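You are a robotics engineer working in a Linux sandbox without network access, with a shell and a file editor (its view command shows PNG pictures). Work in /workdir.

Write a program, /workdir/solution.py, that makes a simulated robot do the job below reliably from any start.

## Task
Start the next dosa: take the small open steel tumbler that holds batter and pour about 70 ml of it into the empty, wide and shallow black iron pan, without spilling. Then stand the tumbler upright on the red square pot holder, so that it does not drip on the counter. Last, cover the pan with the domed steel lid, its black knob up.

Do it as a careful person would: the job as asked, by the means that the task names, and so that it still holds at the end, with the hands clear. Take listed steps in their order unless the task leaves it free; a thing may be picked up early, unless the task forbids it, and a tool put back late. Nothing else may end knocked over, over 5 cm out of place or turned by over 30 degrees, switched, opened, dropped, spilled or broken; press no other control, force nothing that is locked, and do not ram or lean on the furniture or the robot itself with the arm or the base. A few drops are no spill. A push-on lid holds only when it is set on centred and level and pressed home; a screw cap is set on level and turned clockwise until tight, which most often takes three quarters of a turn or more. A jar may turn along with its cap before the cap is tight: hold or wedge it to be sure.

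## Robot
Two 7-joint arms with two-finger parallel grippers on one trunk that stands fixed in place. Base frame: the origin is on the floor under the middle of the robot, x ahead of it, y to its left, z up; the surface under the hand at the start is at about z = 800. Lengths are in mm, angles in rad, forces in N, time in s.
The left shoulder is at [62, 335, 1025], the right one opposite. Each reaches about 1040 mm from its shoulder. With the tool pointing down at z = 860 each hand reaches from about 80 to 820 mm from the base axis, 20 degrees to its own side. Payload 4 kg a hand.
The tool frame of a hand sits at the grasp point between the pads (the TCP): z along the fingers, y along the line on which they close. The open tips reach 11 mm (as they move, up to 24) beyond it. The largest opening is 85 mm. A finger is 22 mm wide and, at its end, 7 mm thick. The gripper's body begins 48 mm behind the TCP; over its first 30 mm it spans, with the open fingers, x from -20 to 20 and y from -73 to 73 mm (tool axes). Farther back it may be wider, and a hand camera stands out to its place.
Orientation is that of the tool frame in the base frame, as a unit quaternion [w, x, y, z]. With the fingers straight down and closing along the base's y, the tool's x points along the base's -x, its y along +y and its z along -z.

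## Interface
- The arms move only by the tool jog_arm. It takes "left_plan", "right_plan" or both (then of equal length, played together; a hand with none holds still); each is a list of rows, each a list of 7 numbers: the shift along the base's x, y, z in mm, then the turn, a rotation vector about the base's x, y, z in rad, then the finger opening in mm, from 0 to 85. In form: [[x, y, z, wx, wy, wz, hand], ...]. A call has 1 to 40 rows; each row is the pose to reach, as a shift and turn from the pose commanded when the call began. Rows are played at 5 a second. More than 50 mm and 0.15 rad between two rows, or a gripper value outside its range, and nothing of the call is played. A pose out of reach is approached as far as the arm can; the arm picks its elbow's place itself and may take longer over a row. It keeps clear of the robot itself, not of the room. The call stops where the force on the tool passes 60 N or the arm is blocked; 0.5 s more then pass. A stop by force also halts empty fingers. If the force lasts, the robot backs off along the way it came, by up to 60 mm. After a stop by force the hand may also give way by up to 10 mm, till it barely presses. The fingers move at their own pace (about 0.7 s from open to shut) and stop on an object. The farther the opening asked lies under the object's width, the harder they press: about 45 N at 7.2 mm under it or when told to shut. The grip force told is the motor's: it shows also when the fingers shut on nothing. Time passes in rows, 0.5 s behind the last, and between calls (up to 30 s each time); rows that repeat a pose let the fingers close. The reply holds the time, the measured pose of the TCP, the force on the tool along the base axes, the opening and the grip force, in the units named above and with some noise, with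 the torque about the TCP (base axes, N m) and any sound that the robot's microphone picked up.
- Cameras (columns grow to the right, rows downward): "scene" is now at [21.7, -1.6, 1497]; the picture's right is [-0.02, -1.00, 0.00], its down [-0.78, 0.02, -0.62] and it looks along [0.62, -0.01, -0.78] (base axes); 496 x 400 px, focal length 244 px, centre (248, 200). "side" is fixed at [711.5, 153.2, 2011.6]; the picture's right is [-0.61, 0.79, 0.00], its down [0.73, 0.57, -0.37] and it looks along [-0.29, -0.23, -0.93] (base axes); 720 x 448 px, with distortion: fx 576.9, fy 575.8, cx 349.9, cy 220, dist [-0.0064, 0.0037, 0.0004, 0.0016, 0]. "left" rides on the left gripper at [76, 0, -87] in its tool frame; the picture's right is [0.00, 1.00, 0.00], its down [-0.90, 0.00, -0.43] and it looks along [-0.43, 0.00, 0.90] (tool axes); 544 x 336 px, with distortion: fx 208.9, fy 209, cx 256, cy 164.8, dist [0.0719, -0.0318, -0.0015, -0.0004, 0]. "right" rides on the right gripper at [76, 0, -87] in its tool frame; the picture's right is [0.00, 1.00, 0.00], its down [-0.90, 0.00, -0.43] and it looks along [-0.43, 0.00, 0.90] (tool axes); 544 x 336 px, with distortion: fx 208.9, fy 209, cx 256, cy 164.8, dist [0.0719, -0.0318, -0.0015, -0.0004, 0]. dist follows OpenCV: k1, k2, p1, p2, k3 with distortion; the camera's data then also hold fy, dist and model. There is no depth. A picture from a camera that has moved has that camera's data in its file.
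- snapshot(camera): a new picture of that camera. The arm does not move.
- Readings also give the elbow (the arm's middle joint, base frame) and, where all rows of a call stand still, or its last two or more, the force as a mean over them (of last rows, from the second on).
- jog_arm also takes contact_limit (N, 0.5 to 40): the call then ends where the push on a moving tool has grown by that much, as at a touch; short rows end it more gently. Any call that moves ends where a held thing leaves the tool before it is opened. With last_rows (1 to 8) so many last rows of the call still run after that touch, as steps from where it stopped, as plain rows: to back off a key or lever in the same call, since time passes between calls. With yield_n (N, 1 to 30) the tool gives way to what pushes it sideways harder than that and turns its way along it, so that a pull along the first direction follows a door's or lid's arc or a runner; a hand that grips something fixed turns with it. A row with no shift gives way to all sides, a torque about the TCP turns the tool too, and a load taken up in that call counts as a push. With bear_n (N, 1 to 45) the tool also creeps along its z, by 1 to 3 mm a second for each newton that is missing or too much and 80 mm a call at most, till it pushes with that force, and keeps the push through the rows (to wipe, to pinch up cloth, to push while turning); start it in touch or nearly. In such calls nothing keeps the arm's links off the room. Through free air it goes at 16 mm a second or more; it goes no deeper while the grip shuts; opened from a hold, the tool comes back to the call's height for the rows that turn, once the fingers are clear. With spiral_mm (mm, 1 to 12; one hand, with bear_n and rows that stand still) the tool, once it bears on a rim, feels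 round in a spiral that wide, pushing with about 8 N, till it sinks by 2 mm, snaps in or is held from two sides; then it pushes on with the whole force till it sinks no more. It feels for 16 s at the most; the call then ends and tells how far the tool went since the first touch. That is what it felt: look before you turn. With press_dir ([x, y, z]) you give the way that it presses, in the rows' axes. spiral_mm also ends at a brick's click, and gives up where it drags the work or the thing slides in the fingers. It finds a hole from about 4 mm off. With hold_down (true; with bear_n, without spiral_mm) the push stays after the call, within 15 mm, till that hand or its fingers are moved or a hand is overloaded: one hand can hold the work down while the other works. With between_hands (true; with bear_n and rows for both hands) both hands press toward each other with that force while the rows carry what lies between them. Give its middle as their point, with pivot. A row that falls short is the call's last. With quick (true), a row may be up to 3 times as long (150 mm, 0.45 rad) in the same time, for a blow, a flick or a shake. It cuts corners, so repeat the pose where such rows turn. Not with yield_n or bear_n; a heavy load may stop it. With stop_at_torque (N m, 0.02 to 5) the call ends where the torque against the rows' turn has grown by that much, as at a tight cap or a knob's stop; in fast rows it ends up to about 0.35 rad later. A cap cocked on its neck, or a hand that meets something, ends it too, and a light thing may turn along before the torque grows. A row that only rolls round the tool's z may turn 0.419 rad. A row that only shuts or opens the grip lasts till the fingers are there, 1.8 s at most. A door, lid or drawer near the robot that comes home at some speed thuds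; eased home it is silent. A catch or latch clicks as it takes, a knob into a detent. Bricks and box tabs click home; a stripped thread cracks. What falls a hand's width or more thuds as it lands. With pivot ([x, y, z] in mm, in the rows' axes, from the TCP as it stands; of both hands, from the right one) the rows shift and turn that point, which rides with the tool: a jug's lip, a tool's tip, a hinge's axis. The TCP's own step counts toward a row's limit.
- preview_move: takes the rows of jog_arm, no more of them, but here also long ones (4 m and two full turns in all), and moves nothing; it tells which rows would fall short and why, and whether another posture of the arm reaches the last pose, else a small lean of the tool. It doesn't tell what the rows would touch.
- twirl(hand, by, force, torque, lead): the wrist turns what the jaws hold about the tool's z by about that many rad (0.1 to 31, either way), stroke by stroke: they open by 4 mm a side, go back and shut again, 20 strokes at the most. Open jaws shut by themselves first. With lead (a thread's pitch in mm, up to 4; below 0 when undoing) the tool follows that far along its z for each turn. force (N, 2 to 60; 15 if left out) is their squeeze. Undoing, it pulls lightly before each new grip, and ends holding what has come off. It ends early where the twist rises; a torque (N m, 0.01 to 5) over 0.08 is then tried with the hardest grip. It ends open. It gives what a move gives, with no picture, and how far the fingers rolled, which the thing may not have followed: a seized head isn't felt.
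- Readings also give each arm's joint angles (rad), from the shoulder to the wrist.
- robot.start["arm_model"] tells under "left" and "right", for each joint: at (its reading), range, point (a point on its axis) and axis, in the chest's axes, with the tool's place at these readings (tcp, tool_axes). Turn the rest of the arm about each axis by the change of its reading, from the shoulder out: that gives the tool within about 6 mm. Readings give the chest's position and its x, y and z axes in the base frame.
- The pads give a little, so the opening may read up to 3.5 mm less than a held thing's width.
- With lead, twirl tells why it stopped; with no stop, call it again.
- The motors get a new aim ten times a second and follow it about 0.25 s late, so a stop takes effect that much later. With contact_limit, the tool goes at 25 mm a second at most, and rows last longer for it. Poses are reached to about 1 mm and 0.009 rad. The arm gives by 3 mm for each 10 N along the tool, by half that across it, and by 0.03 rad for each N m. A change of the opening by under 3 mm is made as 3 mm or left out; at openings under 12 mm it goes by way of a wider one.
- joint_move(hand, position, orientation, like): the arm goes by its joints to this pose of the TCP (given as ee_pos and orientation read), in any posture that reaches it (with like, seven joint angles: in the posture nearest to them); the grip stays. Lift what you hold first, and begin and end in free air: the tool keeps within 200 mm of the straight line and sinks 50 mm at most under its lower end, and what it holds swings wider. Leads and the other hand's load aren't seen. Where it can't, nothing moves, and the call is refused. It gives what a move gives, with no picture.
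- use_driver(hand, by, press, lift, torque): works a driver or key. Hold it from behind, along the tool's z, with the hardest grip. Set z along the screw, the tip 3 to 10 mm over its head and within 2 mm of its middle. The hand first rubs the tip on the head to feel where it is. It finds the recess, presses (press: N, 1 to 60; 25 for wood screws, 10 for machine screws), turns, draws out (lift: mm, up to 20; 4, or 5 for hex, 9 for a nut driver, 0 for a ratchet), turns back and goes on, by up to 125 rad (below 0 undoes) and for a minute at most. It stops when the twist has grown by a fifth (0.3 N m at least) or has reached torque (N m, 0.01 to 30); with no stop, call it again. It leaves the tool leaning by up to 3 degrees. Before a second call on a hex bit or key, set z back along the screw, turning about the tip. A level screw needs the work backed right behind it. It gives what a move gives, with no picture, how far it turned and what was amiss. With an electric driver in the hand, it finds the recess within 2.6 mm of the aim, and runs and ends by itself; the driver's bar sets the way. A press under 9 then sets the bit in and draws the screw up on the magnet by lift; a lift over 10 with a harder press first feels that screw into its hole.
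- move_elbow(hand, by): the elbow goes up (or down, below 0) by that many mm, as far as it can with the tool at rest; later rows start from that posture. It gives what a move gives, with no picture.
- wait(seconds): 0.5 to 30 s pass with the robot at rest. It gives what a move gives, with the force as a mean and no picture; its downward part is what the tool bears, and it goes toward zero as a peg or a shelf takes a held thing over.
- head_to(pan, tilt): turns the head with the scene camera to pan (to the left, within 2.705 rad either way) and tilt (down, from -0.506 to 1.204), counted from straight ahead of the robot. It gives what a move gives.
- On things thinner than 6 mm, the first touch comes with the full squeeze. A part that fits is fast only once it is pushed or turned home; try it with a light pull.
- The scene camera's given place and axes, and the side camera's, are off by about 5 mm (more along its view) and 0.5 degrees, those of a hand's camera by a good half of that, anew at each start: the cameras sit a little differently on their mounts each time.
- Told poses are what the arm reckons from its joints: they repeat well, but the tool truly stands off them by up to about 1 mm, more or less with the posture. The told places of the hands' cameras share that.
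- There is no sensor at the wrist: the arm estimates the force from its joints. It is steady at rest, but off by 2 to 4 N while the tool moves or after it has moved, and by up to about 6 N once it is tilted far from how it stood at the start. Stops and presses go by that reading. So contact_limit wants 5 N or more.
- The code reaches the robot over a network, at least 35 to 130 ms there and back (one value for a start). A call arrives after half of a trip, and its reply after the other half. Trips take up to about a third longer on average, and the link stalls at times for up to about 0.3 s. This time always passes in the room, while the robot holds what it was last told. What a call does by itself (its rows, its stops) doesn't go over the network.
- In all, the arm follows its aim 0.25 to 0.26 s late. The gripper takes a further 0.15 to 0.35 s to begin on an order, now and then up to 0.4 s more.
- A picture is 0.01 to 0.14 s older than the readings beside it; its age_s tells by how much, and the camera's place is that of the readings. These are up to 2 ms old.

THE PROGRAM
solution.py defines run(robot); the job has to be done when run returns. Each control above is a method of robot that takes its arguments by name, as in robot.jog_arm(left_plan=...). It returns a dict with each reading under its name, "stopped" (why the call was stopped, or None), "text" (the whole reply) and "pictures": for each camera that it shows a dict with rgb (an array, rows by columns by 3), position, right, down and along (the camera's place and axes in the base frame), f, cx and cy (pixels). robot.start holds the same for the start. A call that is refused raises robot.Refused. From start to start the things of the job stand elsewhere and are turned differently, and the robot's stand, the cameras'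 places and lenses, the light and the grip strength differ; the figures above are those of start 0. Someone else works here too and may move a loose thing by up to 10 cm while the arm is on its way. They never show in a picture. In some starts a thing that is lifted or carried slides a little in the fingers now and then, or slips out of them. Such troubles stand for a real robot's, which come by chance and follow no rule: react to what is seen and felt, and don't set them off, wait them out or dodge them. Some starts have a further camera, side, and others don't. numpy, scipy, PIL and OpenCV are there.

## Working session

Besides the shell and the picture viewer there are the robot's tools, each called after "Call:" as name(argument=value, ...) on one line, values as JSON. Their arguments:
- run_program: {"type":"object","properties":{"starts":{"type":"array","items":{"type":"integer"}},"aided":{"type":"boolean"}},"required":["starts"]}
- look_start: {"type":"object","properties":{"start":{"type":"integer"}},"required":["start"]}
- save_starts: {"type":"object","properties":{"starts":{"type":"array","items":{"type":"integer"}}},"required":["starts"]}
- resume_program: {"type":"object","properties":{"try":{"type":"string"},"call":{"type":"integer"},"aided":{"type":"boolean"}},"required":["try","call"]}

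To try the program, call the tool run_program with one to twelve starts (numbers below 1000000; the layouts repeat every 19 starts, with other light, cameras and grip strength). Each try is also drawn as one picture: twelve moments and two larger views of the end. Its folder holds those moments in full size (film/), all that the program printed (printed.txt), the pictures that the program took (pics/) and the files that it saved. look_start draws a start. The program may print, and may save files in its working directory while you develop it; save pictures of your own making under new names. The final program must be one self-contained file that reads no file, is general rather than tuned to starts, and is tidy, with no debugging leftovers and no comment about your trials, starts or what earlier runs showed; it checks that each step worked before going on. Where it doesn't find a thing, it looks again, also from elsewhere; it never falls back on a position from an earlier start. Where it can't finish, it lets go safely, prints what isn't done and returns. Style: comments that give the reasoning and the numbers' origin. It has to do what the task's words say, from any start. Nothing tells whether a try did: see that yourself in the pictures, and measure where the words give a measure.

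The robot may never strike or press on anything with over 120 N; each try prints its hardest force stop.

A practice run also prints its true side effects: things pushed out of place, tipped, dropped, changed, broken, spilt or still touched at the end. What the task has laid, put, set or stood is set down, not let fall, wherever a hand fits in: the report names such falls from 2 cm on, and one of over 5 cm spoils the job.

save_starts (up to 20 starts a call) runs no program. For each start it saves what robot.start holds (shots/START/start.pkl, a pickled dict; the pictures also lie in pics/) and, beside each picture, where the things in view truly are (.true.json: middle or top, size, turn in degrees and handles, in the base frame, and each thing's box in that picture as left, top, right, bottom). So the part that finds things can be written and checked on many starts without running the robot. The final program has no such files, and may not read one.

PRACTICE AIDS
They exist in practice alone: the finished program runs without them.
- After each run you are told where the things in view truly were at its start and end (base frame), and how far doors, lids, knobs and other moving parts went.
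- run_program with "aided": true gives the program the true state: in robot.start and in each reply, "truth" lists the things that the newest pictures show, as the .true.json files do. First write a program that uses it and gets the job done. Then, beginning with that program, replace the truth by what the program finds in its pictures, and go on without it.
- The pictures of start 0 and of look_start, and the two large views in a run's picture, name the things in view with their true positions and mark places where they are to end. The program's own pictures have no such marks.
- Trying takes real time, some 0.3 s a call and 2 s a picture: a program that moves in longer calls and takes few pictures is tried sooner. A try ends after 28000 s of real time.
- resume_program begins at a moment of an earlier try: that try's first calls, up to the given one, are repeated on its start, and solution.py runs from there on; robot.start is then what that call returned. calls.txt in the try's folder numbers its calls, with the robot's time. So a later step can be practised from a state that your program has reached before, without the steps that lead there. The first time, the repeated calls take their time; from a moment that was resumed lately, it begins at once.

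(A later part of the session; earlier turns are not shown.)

View /workdir/viz/m1.png

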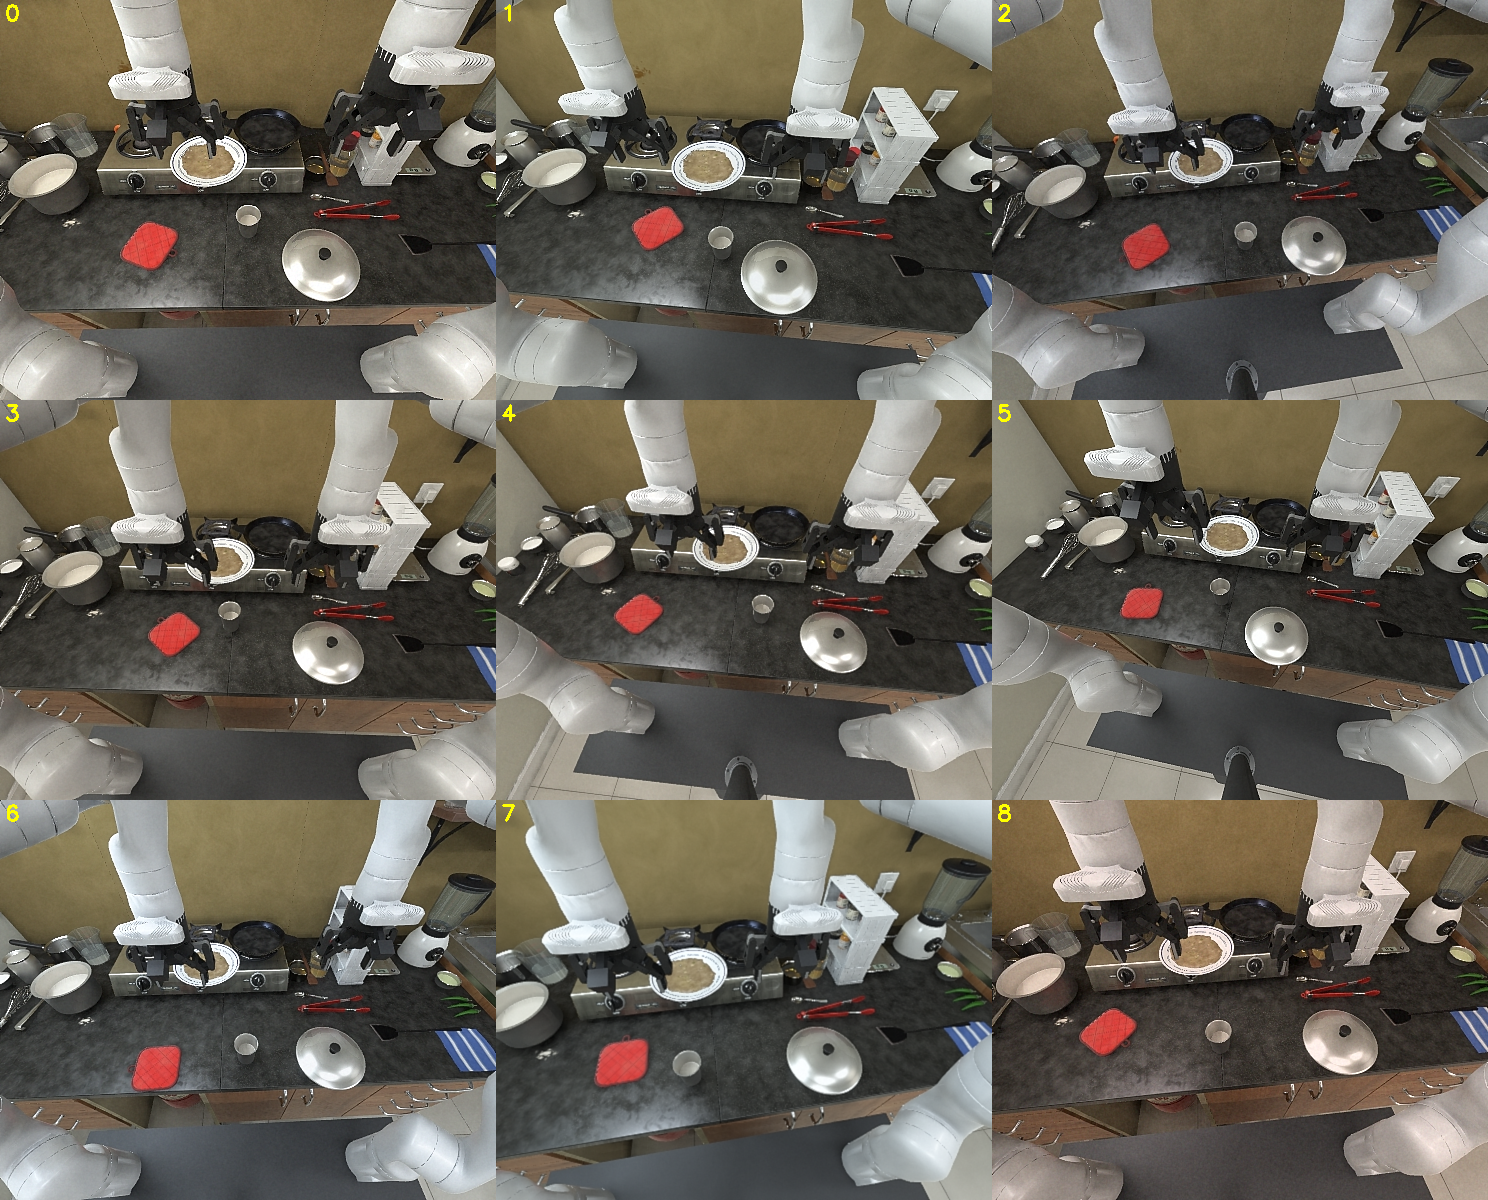

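View /workdir/viz/m2.png

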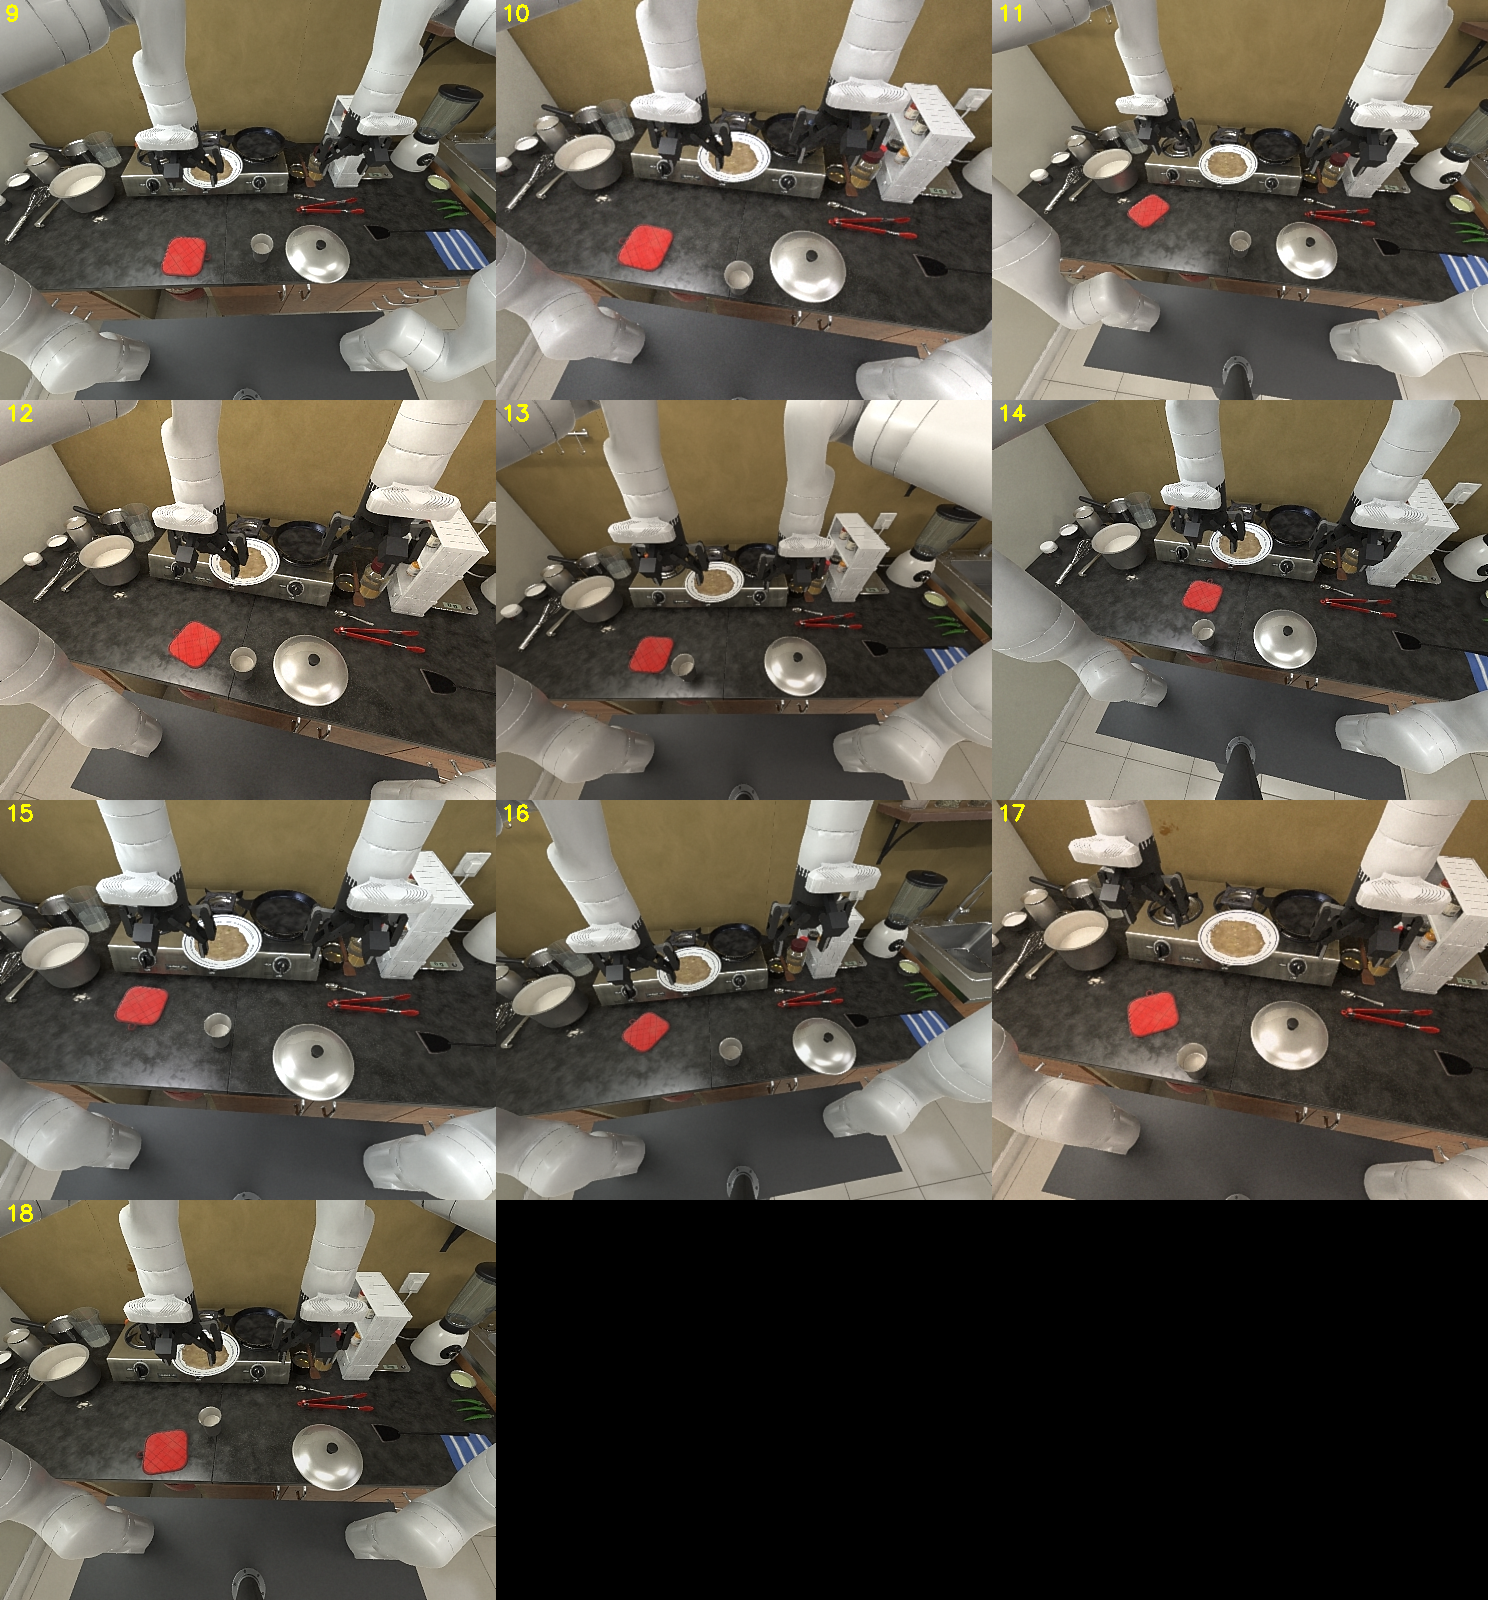

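```bash
cd /workdir; cat > base.py <<'E'
import numpy as np, cv2, pickle, os, time
from scipy.spatial.transform import Rotation as Rot

def quat_R(q): return Rot.from_quat([q[1],q[2],q[3],q[0]]).as_matrix()
def R_quat(R):
    x,y,z,w=Rot.from_matrix(R).as_quat(); return [w,x,y,z]
def rv(v): return Rot.from_rotvec(v).as_matrix()
def tool_R(heading,pitch):
    "fingers along heading, pitch below level, camera on top"
    h=np.array([np.cos(heading),np.sin(heading),0]); up=np.array([0,0,1.])
    z=h*np.cos(pitch)-up*np.sin(pitch); x=h*np.sin(pitch)+up*np.cos(pitch)
    return np.column_stack([x,np.cross(z,x),z])
class Bot:
    def __init__(s,robot):
        s.r=robot; s.last=robot.start; s.n=0
        s.cmd={h:(np.array(s.last[h+'_ee_pos'],float),quat_R(s.last[h+'_orientation'])) for h in('left','right')}
        s.gap={h:min(85.,s.last[h+'_finger_gap']) for h in('left','right')}
    def pose(s,h): return np.array(s.last[h+'_ee_pos'],float),quat_R(s.last[h+'_orientation'])
    def path(s,h,poses,gap=None,**kw):
        if gap is not None: s.gap[h]=gap
        for i in range(0,len(poses),40):
            p0,R0=s.cmd[h]
            rows=[[*map(float,p-p0),*map(float,Rot.from_matrix(R@R0.T).as_rotvec()),s.gap[h]] for p,R in poses[i:i+40]]
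            s.last=s.r.jog_arm(**{h+'_plan':rows},**kw)
            s.cmd[h]=poses[i:i+40][-1]
            p,R=s.pose(h)
            err=np.linalg.norm(p-s.cmd[h][0]); ea=np.linalg.norm(Rot.from_matrix(R@s.cmd[h][1].T).as_rotvec())
            print('t %.1f'%s.last['time_s'],h,'err %.1f %.3f'%(err,ea),s.last['stopped'],s.last[h+'_joint angles'],s.last[h+'_elbow'],s.last[h+'_finger_gap'],s.last[h+'_contact_force'])
            if s.last['stopped'] or err>6:
                print(s.last['text']); s.cmd[h]=(p,R); return False
        return True
    def move(s,h,p,R=None,gap=None,v=40,w=0.12,hold=0,**kw):
        p0,R0=s.cmd[h]; p=np.array(p,float); R=R0 if R is None else R
        d=Rot.from_matrix(R@R0.T).as_rotvec()
        n=max(1,int(np.ceil(max(np.linalg.norm(p-p0)/v,np.linalg.norm(d)/w))))
        return s.path(h,[(p0+(p-p0)*k/n,rv(d*k/n)@R0) for k in range(1,n+1)]+[(p,R)]*hold,gap,**kw)
    def snap(s,cam,tag=''):
        r=s.r.snapshot(camera=cam); s.n+=1
        pickle.dump(r,open('snap_%03d_%s_%s.pkl'%(s.n,cam,tag),'wb'))
        return r
def truth(r,name):
    return [t for t in r['truth'] if t['name']==name][0]
E
cat > probe1.py <<'E'
def run(robot):
    b=Bot(robot)
    print(os.getcwd(), os.listdir('.'))
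    print(robot.start['truth'])
    T=np.array(truth(robot.start,'steel tumbler')['centre']); L=np.array(truth(robot.start,'steel pan lid')['centre']); P=np.array(truth(robot.start,'iron dosa pan')['centre'])
    b.move('right',[330,-300,1240])
    print(b.last['text'], list(b.last), list(b.last['pictures']))
    b.move('left',[T[0],T[1],1000]); r=b.snap('left','a'); print(r['text'], list(r)); print(r.get('truth'))
    b.move('left',[T[0]+40,T[1],935]); b.snap('left','b')
    b.move('left',[T[0]-30,T[1],935]); b.snap('left','c')
    b.move('left',[360,300,1150])
    b.move('right',[L[0]+30,L[1],950]); b.snap('right','lid')
    b.move('right',[L[0]+130,L[1],900]); b.snap('right','lid')
    b.move('right',[L[0]+30,L[1],1100])
    b.snap('scene')
    R=tool_R(0.3,np.radians(90))
    b.move('right',[450,-200,1150],tool_R(-1.5,np.radians(90)))
    b.move('right',[450,-200,1150],tool_R(0.3,np.radians(90)))
    b.move('right',[P[0]-60,P[1]-20,1080],tool_R(0.3,np.radians(45))); b.snap('right','pan'); b.snap('scene')
    b.move('right',[P[0]-160,P[1]-50,1030],tool_R(0.3,np.radians(20))); b.snap('right','pan'); b.snap('side')
E
cat base.py probe1.py > solution.py
```

```text
(no output)
```

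Call:
run_program(starts=[0], aided=true)

```text
start 0: the program ran to its end; ended at 20 s after 22 calls; force stops 0; side effects: none; picture: runs/002_start0/film.png
truly, at the start (base frame, mm): steel tumbler middle [438.0, -3.0, 848.0], turned 107.0 degrees; iron dosa pan middle [779.0, -79.0, 954.0], turned -101.0 degrees; pot holder middle [386.0, 297.0, 806.0], turned 159.0 degrees; steel pan lid middle [327.0, -220.0, 832.0], turned 88.0 degrees; dinner plate middle [650.0, 128.0, 922.0], turned -90.0 degrees; ragi dosa middle [651.0, 131.0, 916.0], its own corners [[620.0, 221.0, 917.0], [557.0, 120.0, 911.0], [661.0, 37.0, 914.0], [745.0, 132.0, 916.0]], 100% lying open; right burner knob middle [588.0, -75.0, 881.0], turned to 0.0 degrees (shut 0.0, open 170.0)
truly, at the end (base frame, mm): steel tumbler middle [438.0, -3.0, 848.0], turned 107.0 degrees; iron dosa pan middle [779.0, -79.0, 954.0], turned -101.0 degrees; pot holder middle [386.0, 297.0, 806.0], turned 159.0 degrees; steel pan lid middle [327.0, -220.0, 832.0], turned 88.0 degrees; right burner knob middle [588.0, -75.0, 881.0], turned to 0.0 degrees (shut 0.0, open 170.0); left burner knob middle [588.0, 383.0, 881.0], turned to 0.0 degrees (shut 0.0, open 170.0); oil spoon middle [565.0, -300.0, 807.0], turned 82.0 degrees; tongs middle [515.0, -375.0, 815.0], turned -87.0 degrees; middle burner knob middle [588.0, 157.0, 881.0], turned to 0.0 degrees (shut 0.0, open 170.0); wooden spatula middle [686.0, -294.0, 869.0], turned -178.0 degrees; lid middle [721.0, -363.0, 940.0], turned -72.0 degrees; paprika jar middle [690.0, -495.0, 1045.0], turned 180.0 degrees; dinner plate middle [650.0, 128.0, 922.0], turned -90.0 degrees; steel oil bowl middle [688.0, -266.0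, 831.0], turned -90.0 degrees; ragi dosa middle [651.0, 131.0, 916.0], its own corners [[620.0, 221.0, 917.0], [557.0, 120.0, 911.0], [661.0, 37.0, 914.0], [745.0, 132.0, 916.0]], 100% lying open; oil jar middle [721.0, -363.0, 874.0], turned -72.0 degrees
truly, parts that move: right burner knob turns from 0 (shut) to 170 (open) degrees: 0 at the start, 0 to 0 on the way, 0 at the end; left burner knob turns from 0 (shut) to 170 (open) degrees: 0 at the start, 0 to 0 on the way, 0 at the end; middle burner knob turns from 0 (shut) to 170 (open) degrees: 0 at the start, 0 to 0 on the way, 0 at the end
 (row 1: joint 6, 7 at its end (1 is at the shoulder); short by 2.0 mm and 0.105 rad)
right joints allow a turn about the tool's z of: [6.283, 0.0]
chest position: [0.1, -0.1, 1024.8]
chest axes: [[1.0, 0.0, 0.0], [0.0, 1.0, 0.0], [0.0, 0.0, 1.0]]
head pan, tilt: [-0.021, 0.901]
t 18.5 right err 317.5 2.308 None [-0.408, 0.887, -2.021, 1.363, 0.904, 2.046, 3.063] [349.9, -472.2, 1295.0] 85.1 [-1.2, -0.7, -0.9]
time_s: 18.5
left_ee_pos: [359.7, 300.6, 1149.9]
left_orientation: [0.0, 0.0, 1.0, 0.0]
left_contact_force: [-0.8, 0.6, -1.2]
left_ft_torque: [-0.18, -0.17, 0.18]
left_finger_gap: 85.1
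left_grip_force: 0.1
left_joint angles: [-0.012, -0.028, -0.101, 1.555, -0.003, 1.614, 3.053]
left_elbow: [47.1, 334.9, 1445.0]
right_ee_pos: [424.3, -203.7, 1134.9]
right_orientation: [0.001, -0.568, 0.823, 0.001]
right_contact_force: [-1.2, -0.7, -0.9]
right_ft_torque: [0.09, -0.21, -0.09]
right_finger_gap: 85.1
right_grip_force: 0.0
right_joint angles: [-0.408, 0.887, -2.021, 1.363, 0.904, 2.046, 3.063]
right_elbow: [349.9, -472.2, 1295.0]
right hand out of reach, approached as far as the arm can: row 1 (row 1: joint 6, 7 at its end (1 is at the shoulder); short by 15.0 mm and 0.105 rad)
right joints allow a turn about the tool's z of: [6.283, 0.0]
chest position: [0.1, -0.1, 1024.8]
chest axes: [[1.0, 0.0, 0.0], [0.0, 1.0, 0.0], [0.0, 0.0, 1.0]]
head pan, tilt: [-0.021, 0.901]
t 19.4 right err 232.5 2.392 None [-0.407, 0.883, -2.019, 1.375, 0.915, 2.042, 3.067] [350.1, -469.8, 1296.1] 85.1 [-0.4, -0.8, -0.9]
time_s: 19.4
left_ee_pos: [359.7, 300.6, 1149.9]
left_orientation: [0.0, 0.0, 1.0, 0.0]
left_contact_force: [-1.0, -1.1, 0.4]
left_ft_torque: [0.1, -0.23, 0.18]
left_finger_gap: 85.1
left_grip_force: 0.0
left_joint angles: [-0.012, -0.028, -0.101, 1.555, -0.003, 1.614, 3.053]
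left_elbow: [47.1, 334.9, 1445.0]
right_ee_pos: [424.5, -203.1, 1133.5]
right_orientation: [0.004, -0.571, 0.821, -0.007]
right_contact_force: [-0.4, -0.8, -0.9]
right_ft_torque: [0.09, -0.19, 0.07]
right_finger_gap: 85.1
right_grip_force: 0.0
right_joint angles: [-0.407, 0.883, -2.019, 1.375, 0.915, 2.042, 3.067]
right_elbow: [350.1, -469.8, 1296.1]
right hand out of reach, approached as far as the arm can: row 1 (row 1: joint 6, 7 at its end (1 is at the shoulder); short by 10.0 mm and 0.105 rad)
right joints allow a turn about the tool's z of: [6.283, 0.0]
chest position: [0.1, -0.1, 1024.8]
chest axes: [[1.0, 0.0, 0.0], [0.0, 1.0, 0.0], [0.0, 0.0, 1.0]]
head pan, tilt: [-0.021, 0.901]
```

```bash
cd /workdir; ls runs/002_start0 runs/002_start0/*/; head -c 6000 runs/002_start0/printed.txt; cat runs/002_start0/calls.txt | cut -c1-200
```

```text
runs/002_start0:
calls.txt
film
film.png
pics
printed.txt
snap_001_left_a.pkl
snap_002_left_b.pkl
snap_003_left_c.pkl
snap_004_right_lid.pkl
snap_005_right_lid.pkl
snap_006_scene_.pkl
snap_007_right_pan.pkl
snap_008_scene_.pkl
snap_009_right_pan.pkl
snap_010_side_.pkl
solution.py

runs/002_start0/film/:
00_0s.png
01_5s.png
02_5s.png
03_12s.png
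04_12s.png
05_13s.png
06_13s.png
07_18s.png
08_18s.png
09_19s.png
10_19s.png
11_20s.png

runs/002_start0/pics/:
000_left.json
000_left.png
000_right.json
000_right.png
000_scene.json
000_scene.png
000_side.json
000_side.png
003_left.json
003_left.png
005_left.json
005_left.png
008_left.json
008_left.png
011_right.json
011_right.png
014_right.json
014_right.png
016_scene.json
016_scene.png
021_right.json
021_right.png
022_scene.json
022_scene.png
024_right.json
024_right.png
025_side.json
025_side.png
/workdir/runs/002_start0 ['.link', 'solution.py', 'printed.txt', 'pics']
[{'name': 'steel tumbler', 'centre': [438.0, -3.0, 848.0], 'size': [75.0, 73.0, 96.0], 'yaw': 107.0, 'tilt': 0, 'foot_top_z': [800.0, 896.0]}, {'name': 'iron dosa pan', 'centre': [779.0, -79.0, 954.0], 'size': [351.0, 251.0, 26.0], 'yaw': -101.0, 'tilt': 0, 'foot_top_z': [941.0, 967.0]}, {'name': 'pot holder', 'centre': [386.0, 297.0, 806.0], 'size': [142.0, 161.0, 12.0], 'yaw': 159.0, 'tilt': 0, 'foot_top_z': [800.0, 812.0]}, {'name': 'steel pan lid', 'centre': [327.0, -220.0, 832.0], 'size': [232.0, 232.0, 64.0], 'yaw': 88.0, 'tilt': 0, 'foot_top_z': [800.0, 864.0]}, {'name': 'dinner plate', 'centre': [650.0, 128.0, 922.0], 'size': [260.0, 260.0, 24.0], 'yaw': -90.0, 'tilt': 0, 'foot_top_z': [910.0, 934.0]}, {'name': 'ragi dosa', 'centre': [651.0, 131.0, 916.0], 'corners': [[732.0, 78.0, 914.0], [721.0, 202.0, 925.0], [581.0, 195.0, 916.0], [591.0, 55.0, 912.0]], 'top_z': 925.0, 'own_corners': [[620.0, 221.0, 917.0], [557.0, 120.0, 911.0], [661.0, 37.0, 914.0], [745.0, 132.0, 916.0]], 'lies_open': 1.0}, {'name': 'right burner knob', 'centre': [588.0, -75.0, 881.0], 'handles': [[576.0, -75.0, 886.0]], 'moves': 'turns', 'axis': [-0.91, 0.0, 0.42], 'pivot': [599.0, -75.0, 876.0], 'now': 0.0, 'shut_open':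 [0.0, 170.0]}]
t 1.3 right err 0.5 0.003 None [0.356, -0.068, 0.225, 1.299, 0.014, 1.909, 3.012] [36.0, -345.0, 1445.1] 85.1 [0.2, 2.3, -0.4]
time_s: 1.3
left_ee_pos: [359.3, 110.7, 1208.6]
left_orientation: [0.0, 0.001, 1.0, 0.0]
left_contact_force: [0.9, 0.7, -0.4]
left_ft_torque: [-0.12, 0.08, -0.1]
left_finger_gap: 85.1
left_grip_force: 0.2
left_joint angles: [0.424, 0.171, -0.267, 1.155, 0.045, 1.822, 2.468]
left_elbow: [126.1, 306.0, 1440.0]
right_ee_pos: [329.5, -299.9, 1240.2]
right_orientation: [0.0, 0.001, 1.0, 0.001]
right_contact_force: [0.2, 2.3, -0.4]
right_ft_torque: [-0.4, -0.17, -0.02]
right_finger_gap: 85.1
right_grip_force: 0.2
right_joint angles: [0.356, -0.068, 0.225, 1.299, 0.014, 1.909, 3.012]
right_elbow: [36.0, -345.0, 1445.1]
right joints allow a turn about the tool's z of: [6.109, 0.0]
chest position: [0.1, -0.1, 1024.8]
chest axes: [[1.0, -0.0001, 0.0], [0.0001, 1.0, 0.0], [0.0, 0.0, 1.0]]
head pan, tilt: [-0.021, 0.901] ['stopped', 'text', 'time_s', 'left_ee_pos', 'left_orientation', 'left_contact_force', 'left_ft_torque', 'left_finger_gap', 'left_grip_force', 'left_joint angles', 'left_elbow', 'right_ee_pos', 'right_orientation', 'right_contact_force', 'right_ft_torque', 'right_finger_gap', 'right_grip_force', 'right_joint angles', 'right_elbow', "right joints allow a turn about the tool's z of", 'chest position', 'chest axes', 'head pan, tilt', 'truth', 'pictures'] []
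t 3.3 left err 0.9 0.003 None [0.546, 0.52, -0.293, 1.337, 0.15, 1.309, 2.302] [240.0, 227.1, 1390.9] 85.1 [0.4, -1.4, 0.5]
taken ['stopped', 'text', 'taken', 'truth', 'pictures']
[{'name': 'steel tumbler', 'centre': [438.0, -3.0, 848.0], 'size': [75.0, 73.0, 96.0], 'yaw': 107.0, 'tilt': 0, 'foot_top_z': [800.0, 896.0]}, {'name': 'iron dosa pan', 'centre': [779.0, -79.0, 954.0], 'size': [351.0, 251.0, 26.0], 'yaw': -101.0, 'tilt': 0, 'foot_top_z': [941.0, 967.0]}, {'name': 'pot holder', 'centre': [386.0, 297.0, 806.0], 'size': [142.0, 161.0, 12.0], 'yaw': 159.0, 'tilt': 0, 'foot_top_z': [800.0, 812.0]}, {'name': 'steel pan lid', 'centre': [327.0, -220.0, 832.0], 'size': [232.0, 232.0, 64.0], 'yaw': 88.0, 'tilt': 0, 'foot_top_z': [800.0, 864.0]}, {'name': 'right burner knob', 'centre': [588.0, -75.0, 881.0], 'handles': [[576.0, -75.0, 886.0]], 'moves': 'turns', 'axis': [-0.91, 0.0, 0.42], 'pivot': [599.0, -75.0, 876.0], 'now': 0.0, 'shut_open': [0.0, 170.0]}, {'name': 'dinner plate', 'centre': [650.0, 128.0, 922.0], 'size': [260.0, 260.0, 24.0], 'yaw': -90.0, 'tilt': 0, 'foot_top_z': [910.0, 934.0]}, {'name': 'ragi dosa', 'centre': [651.0, 131.0, 916.0], 'corners': [[732.0, 78.0, 914.0], [721.0, 202.0, 925.0], [581.0, 195.0, 916.0], [591.0, 55.0, 912.0]], 'top_z': 925.0, 'own_corners': [[620.0, 221.0, 917.0], [557.0, 120.0, 911.0], [661.0, 37.0, 914.0], [745.0, 132.0, 916.0]], 'lies_open': 1.0}, {'name': 'low pan support', 'centre': [778.0, -74.0, 925.0], 'size': [205.0, 205.0, 31.0], 'yaw': -45.0, 'tilt': 0, 'foot_top_z': [910.0, 941.0]}, {'name': 'drip tray', 'centre': [778.0, -74.0, 905.0], 'size': [179.0, 179.0, 14.0], 'yaw': -70.0, 'tilt': 0, 'foot_top_z': [898.0, 912.0]}, {'name': 'oil spoon', 'centre': [565.0, -300.0, 807.0], 'size': [140.0, 29.0, 14.0], 'yaw': 82.0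, 'tilt': 0, 'foot_top_z': [800.0, 814.0], 'handles': [[562.0, -319.0, 807.0]]}, {'name': 'steel oil bowl', 'centre': [688.0, -266.0, 831.0], 'size': [96.0, 94.0, 62.0], 'yaw': -90.0, 'tilt': 0, 'foot_top_z': [800.0, 862.0]}, {'name': 'wooden spatula', 'centre': [686.0, -294.0, 869.0], 'size': [227.0, 39.0, 15.0], 'yaw': -178.0, 'tilt': 0, 'foot_top_z': [862.0, 876.0]}, {'name': 'tongs', 'centre': [515.0, -375.0, 815.0], 'size': [269.0, 45.0, 30.0], 'yaw': -87.0, 'tilt': 0, 'foot_top_z': [800.0, 830.0], 'handles': [[499.0, -344.0, 815.0]]}, {'name': 'left burner knob', 'centre': [588.0, 383.0, 881.0], 'handles': [[576.0, 383.0, 886.0]], 'moves': 'turns', 'axis': [-0.91, 0.0, 0.42], 'pivot': [599.0, 383.0, 876.0], 'now': 0.0, 'shut_open': [0.0, 170.0]}, {'name': 'square trivet', 'centre': [841.0, 160.0, 945.0], 'size': [115.0, 104.0, 9.0], 'yaw': -94.0, 'tilt': 0, 'foot_top_z': [940.0, 949.0]}]
t 4.3 left err 0.6 0.002 None [0.524, 0.641, -0.257, 1.34, 0.162, 1.183, 2.349] [279.1, 209.9, 1363.0] 85.1 [-0.5, -0.2, 1.0]
t 5.3 left err 0.8 0.006 None [0.579, 0.525, -0.283, 1.552, 0.162, 1.084, 2.241] [238.1, 220.2, 1390.0] 85.1 [-0.4, 0.4, 1.2]
t 8.1 left err 1.1 0.002 None [-0.014, -0.03, -0.099, 1.555, -0.005, 1.614, 3.056] [47.1, 334.9, 1445.0] 85.1 [0.0, 0.2, -0.1]
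t 10.3 right err 0.8 0.003 None [0.428, 0.143, 0.086, 2.042, -0.014, 0.96, 2.806] [117.0, -309.9, 1440.9] 85.1 [0.0, 0.8, -0.1]
t 11.5 right err 0.8 0.004 None [0.36, 0.417, 0.127, 1.848, -0.0681 1.3 s jog_arm
2 3.3 s jog_arm
3 3.4 s snapshot
4 4.3 s jog_arm
5 4.4 s snapshot
6 5.3 s jog_arm
7 5.4 s snapshot
8 8.1 s jog_arm
9 10.3 s jog_arm
10 10.3 s snapshot
11 11.5 s jog_arm
12 11.6 s snapshot
13 13.3 s jog_arm
14 13.4 s snapshot
15 17.0 s jog_arm
16 17.7 s jog_arm
17 18.5 s jog_arm
18 18.5 s snapshot
19 18.6 s snapshot
20 19.4 s jog_arm
21 19.4 s snapshot
22 19.5 s snapshot
```

View /workdir/runs/002_start0/film.png

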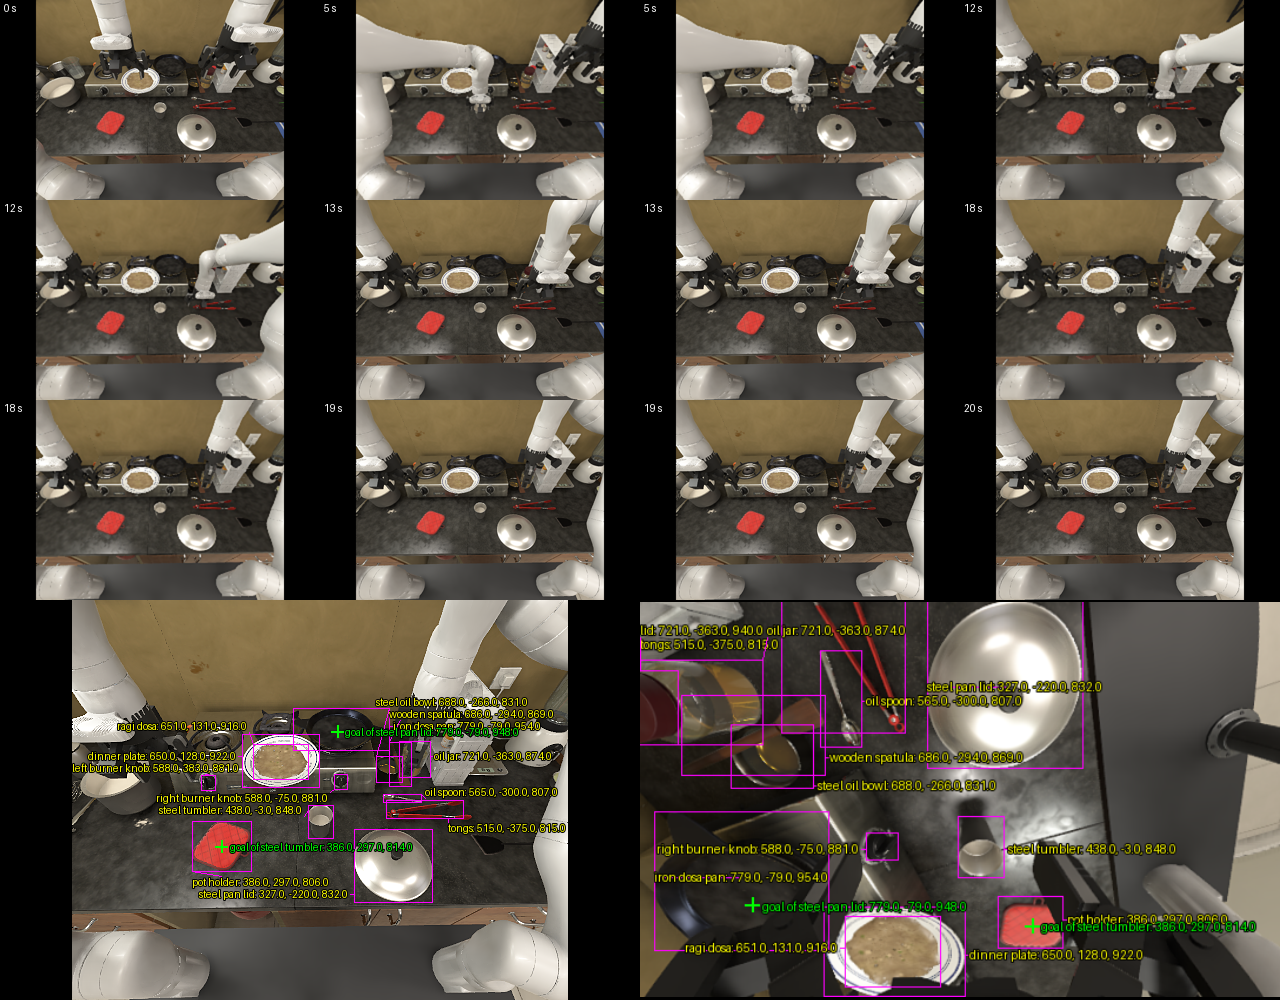

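```bash
cd /workdir; cat > tile.py <<'E'
import sys, cv2, numpy as np
# tile.py out cols scale files[:x0,y0,x1,y1]...
out=sys.argv[1]; cols=int(sys.argv[2]); sc=float(sys.argv[3]); ims=[]
for a in sys.argv[4:]:
    f,_,c=a.partition(':'); im=cv2.imread(f)
    if c: x0,y0,x1,y1=map(int,c.split(',')); im=im[y0:y1,x0:x1]
    im=cv2.resize(im,None,fx=sc,fy=sc,interpolation=cv2.INTER_CUBIC if sc>=1 else cv2.INTER_AREA)
    cv2.putText(im,f.split('/')[-1][:-4],(4,14),0,0.45,(0,255,255),1); ims.append(im)
h=max(i.shape[0] for i in ims); w=max(i.shape[1] for i in ims); rows=(len(ims)+cols-1)//cols
M=np.zeros((rows*h,cols*w,3),np.uint8)
for k,i in enumerate(ims): M[k//cols*h:k//cols*h+i.shape[0],k%cols*w:k%cols*w+i.shape[1]]=i
cv2.imwrite(out,M)
E
P=runs/002_start0/pics; python3 tile.py viz/a.png 2 1.4 $P/003_left.png $P/005_left.png $P/008_left.png $P/011_right.png $P/014_right.png $P/025_side.png:100,112,644,448
```

```text
(no output)
```

View /workdir/viz/a.png

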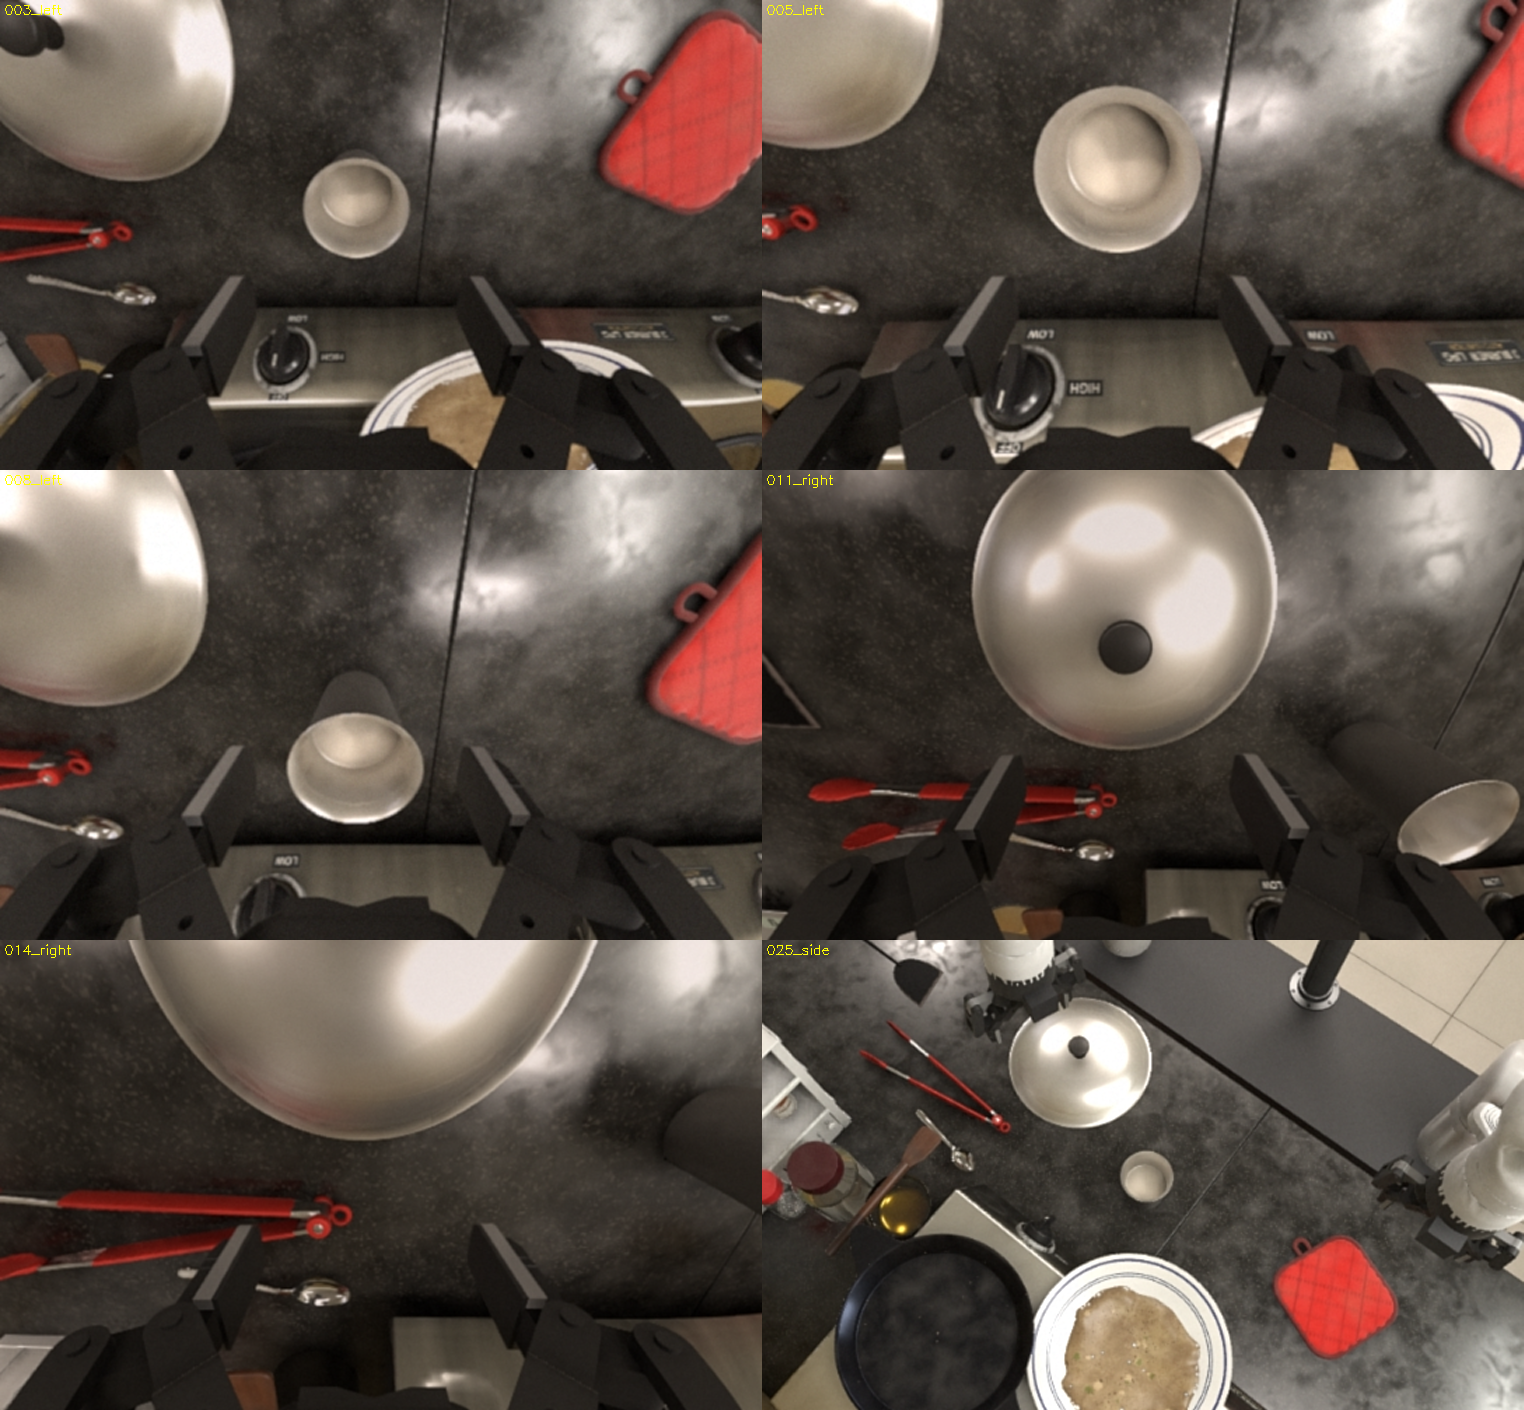

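```bash
cd /workdir; P=runs/002_start0/pics; python3 tile.py viz/a.png 2 4 $P/003_left.png:175,80,335,220 $P/005_left.png:175,50,335,190 $P/008_left.png:175,130,335,270 $P/003_left.png:0,0,160,140
```

```text
(no output)
```

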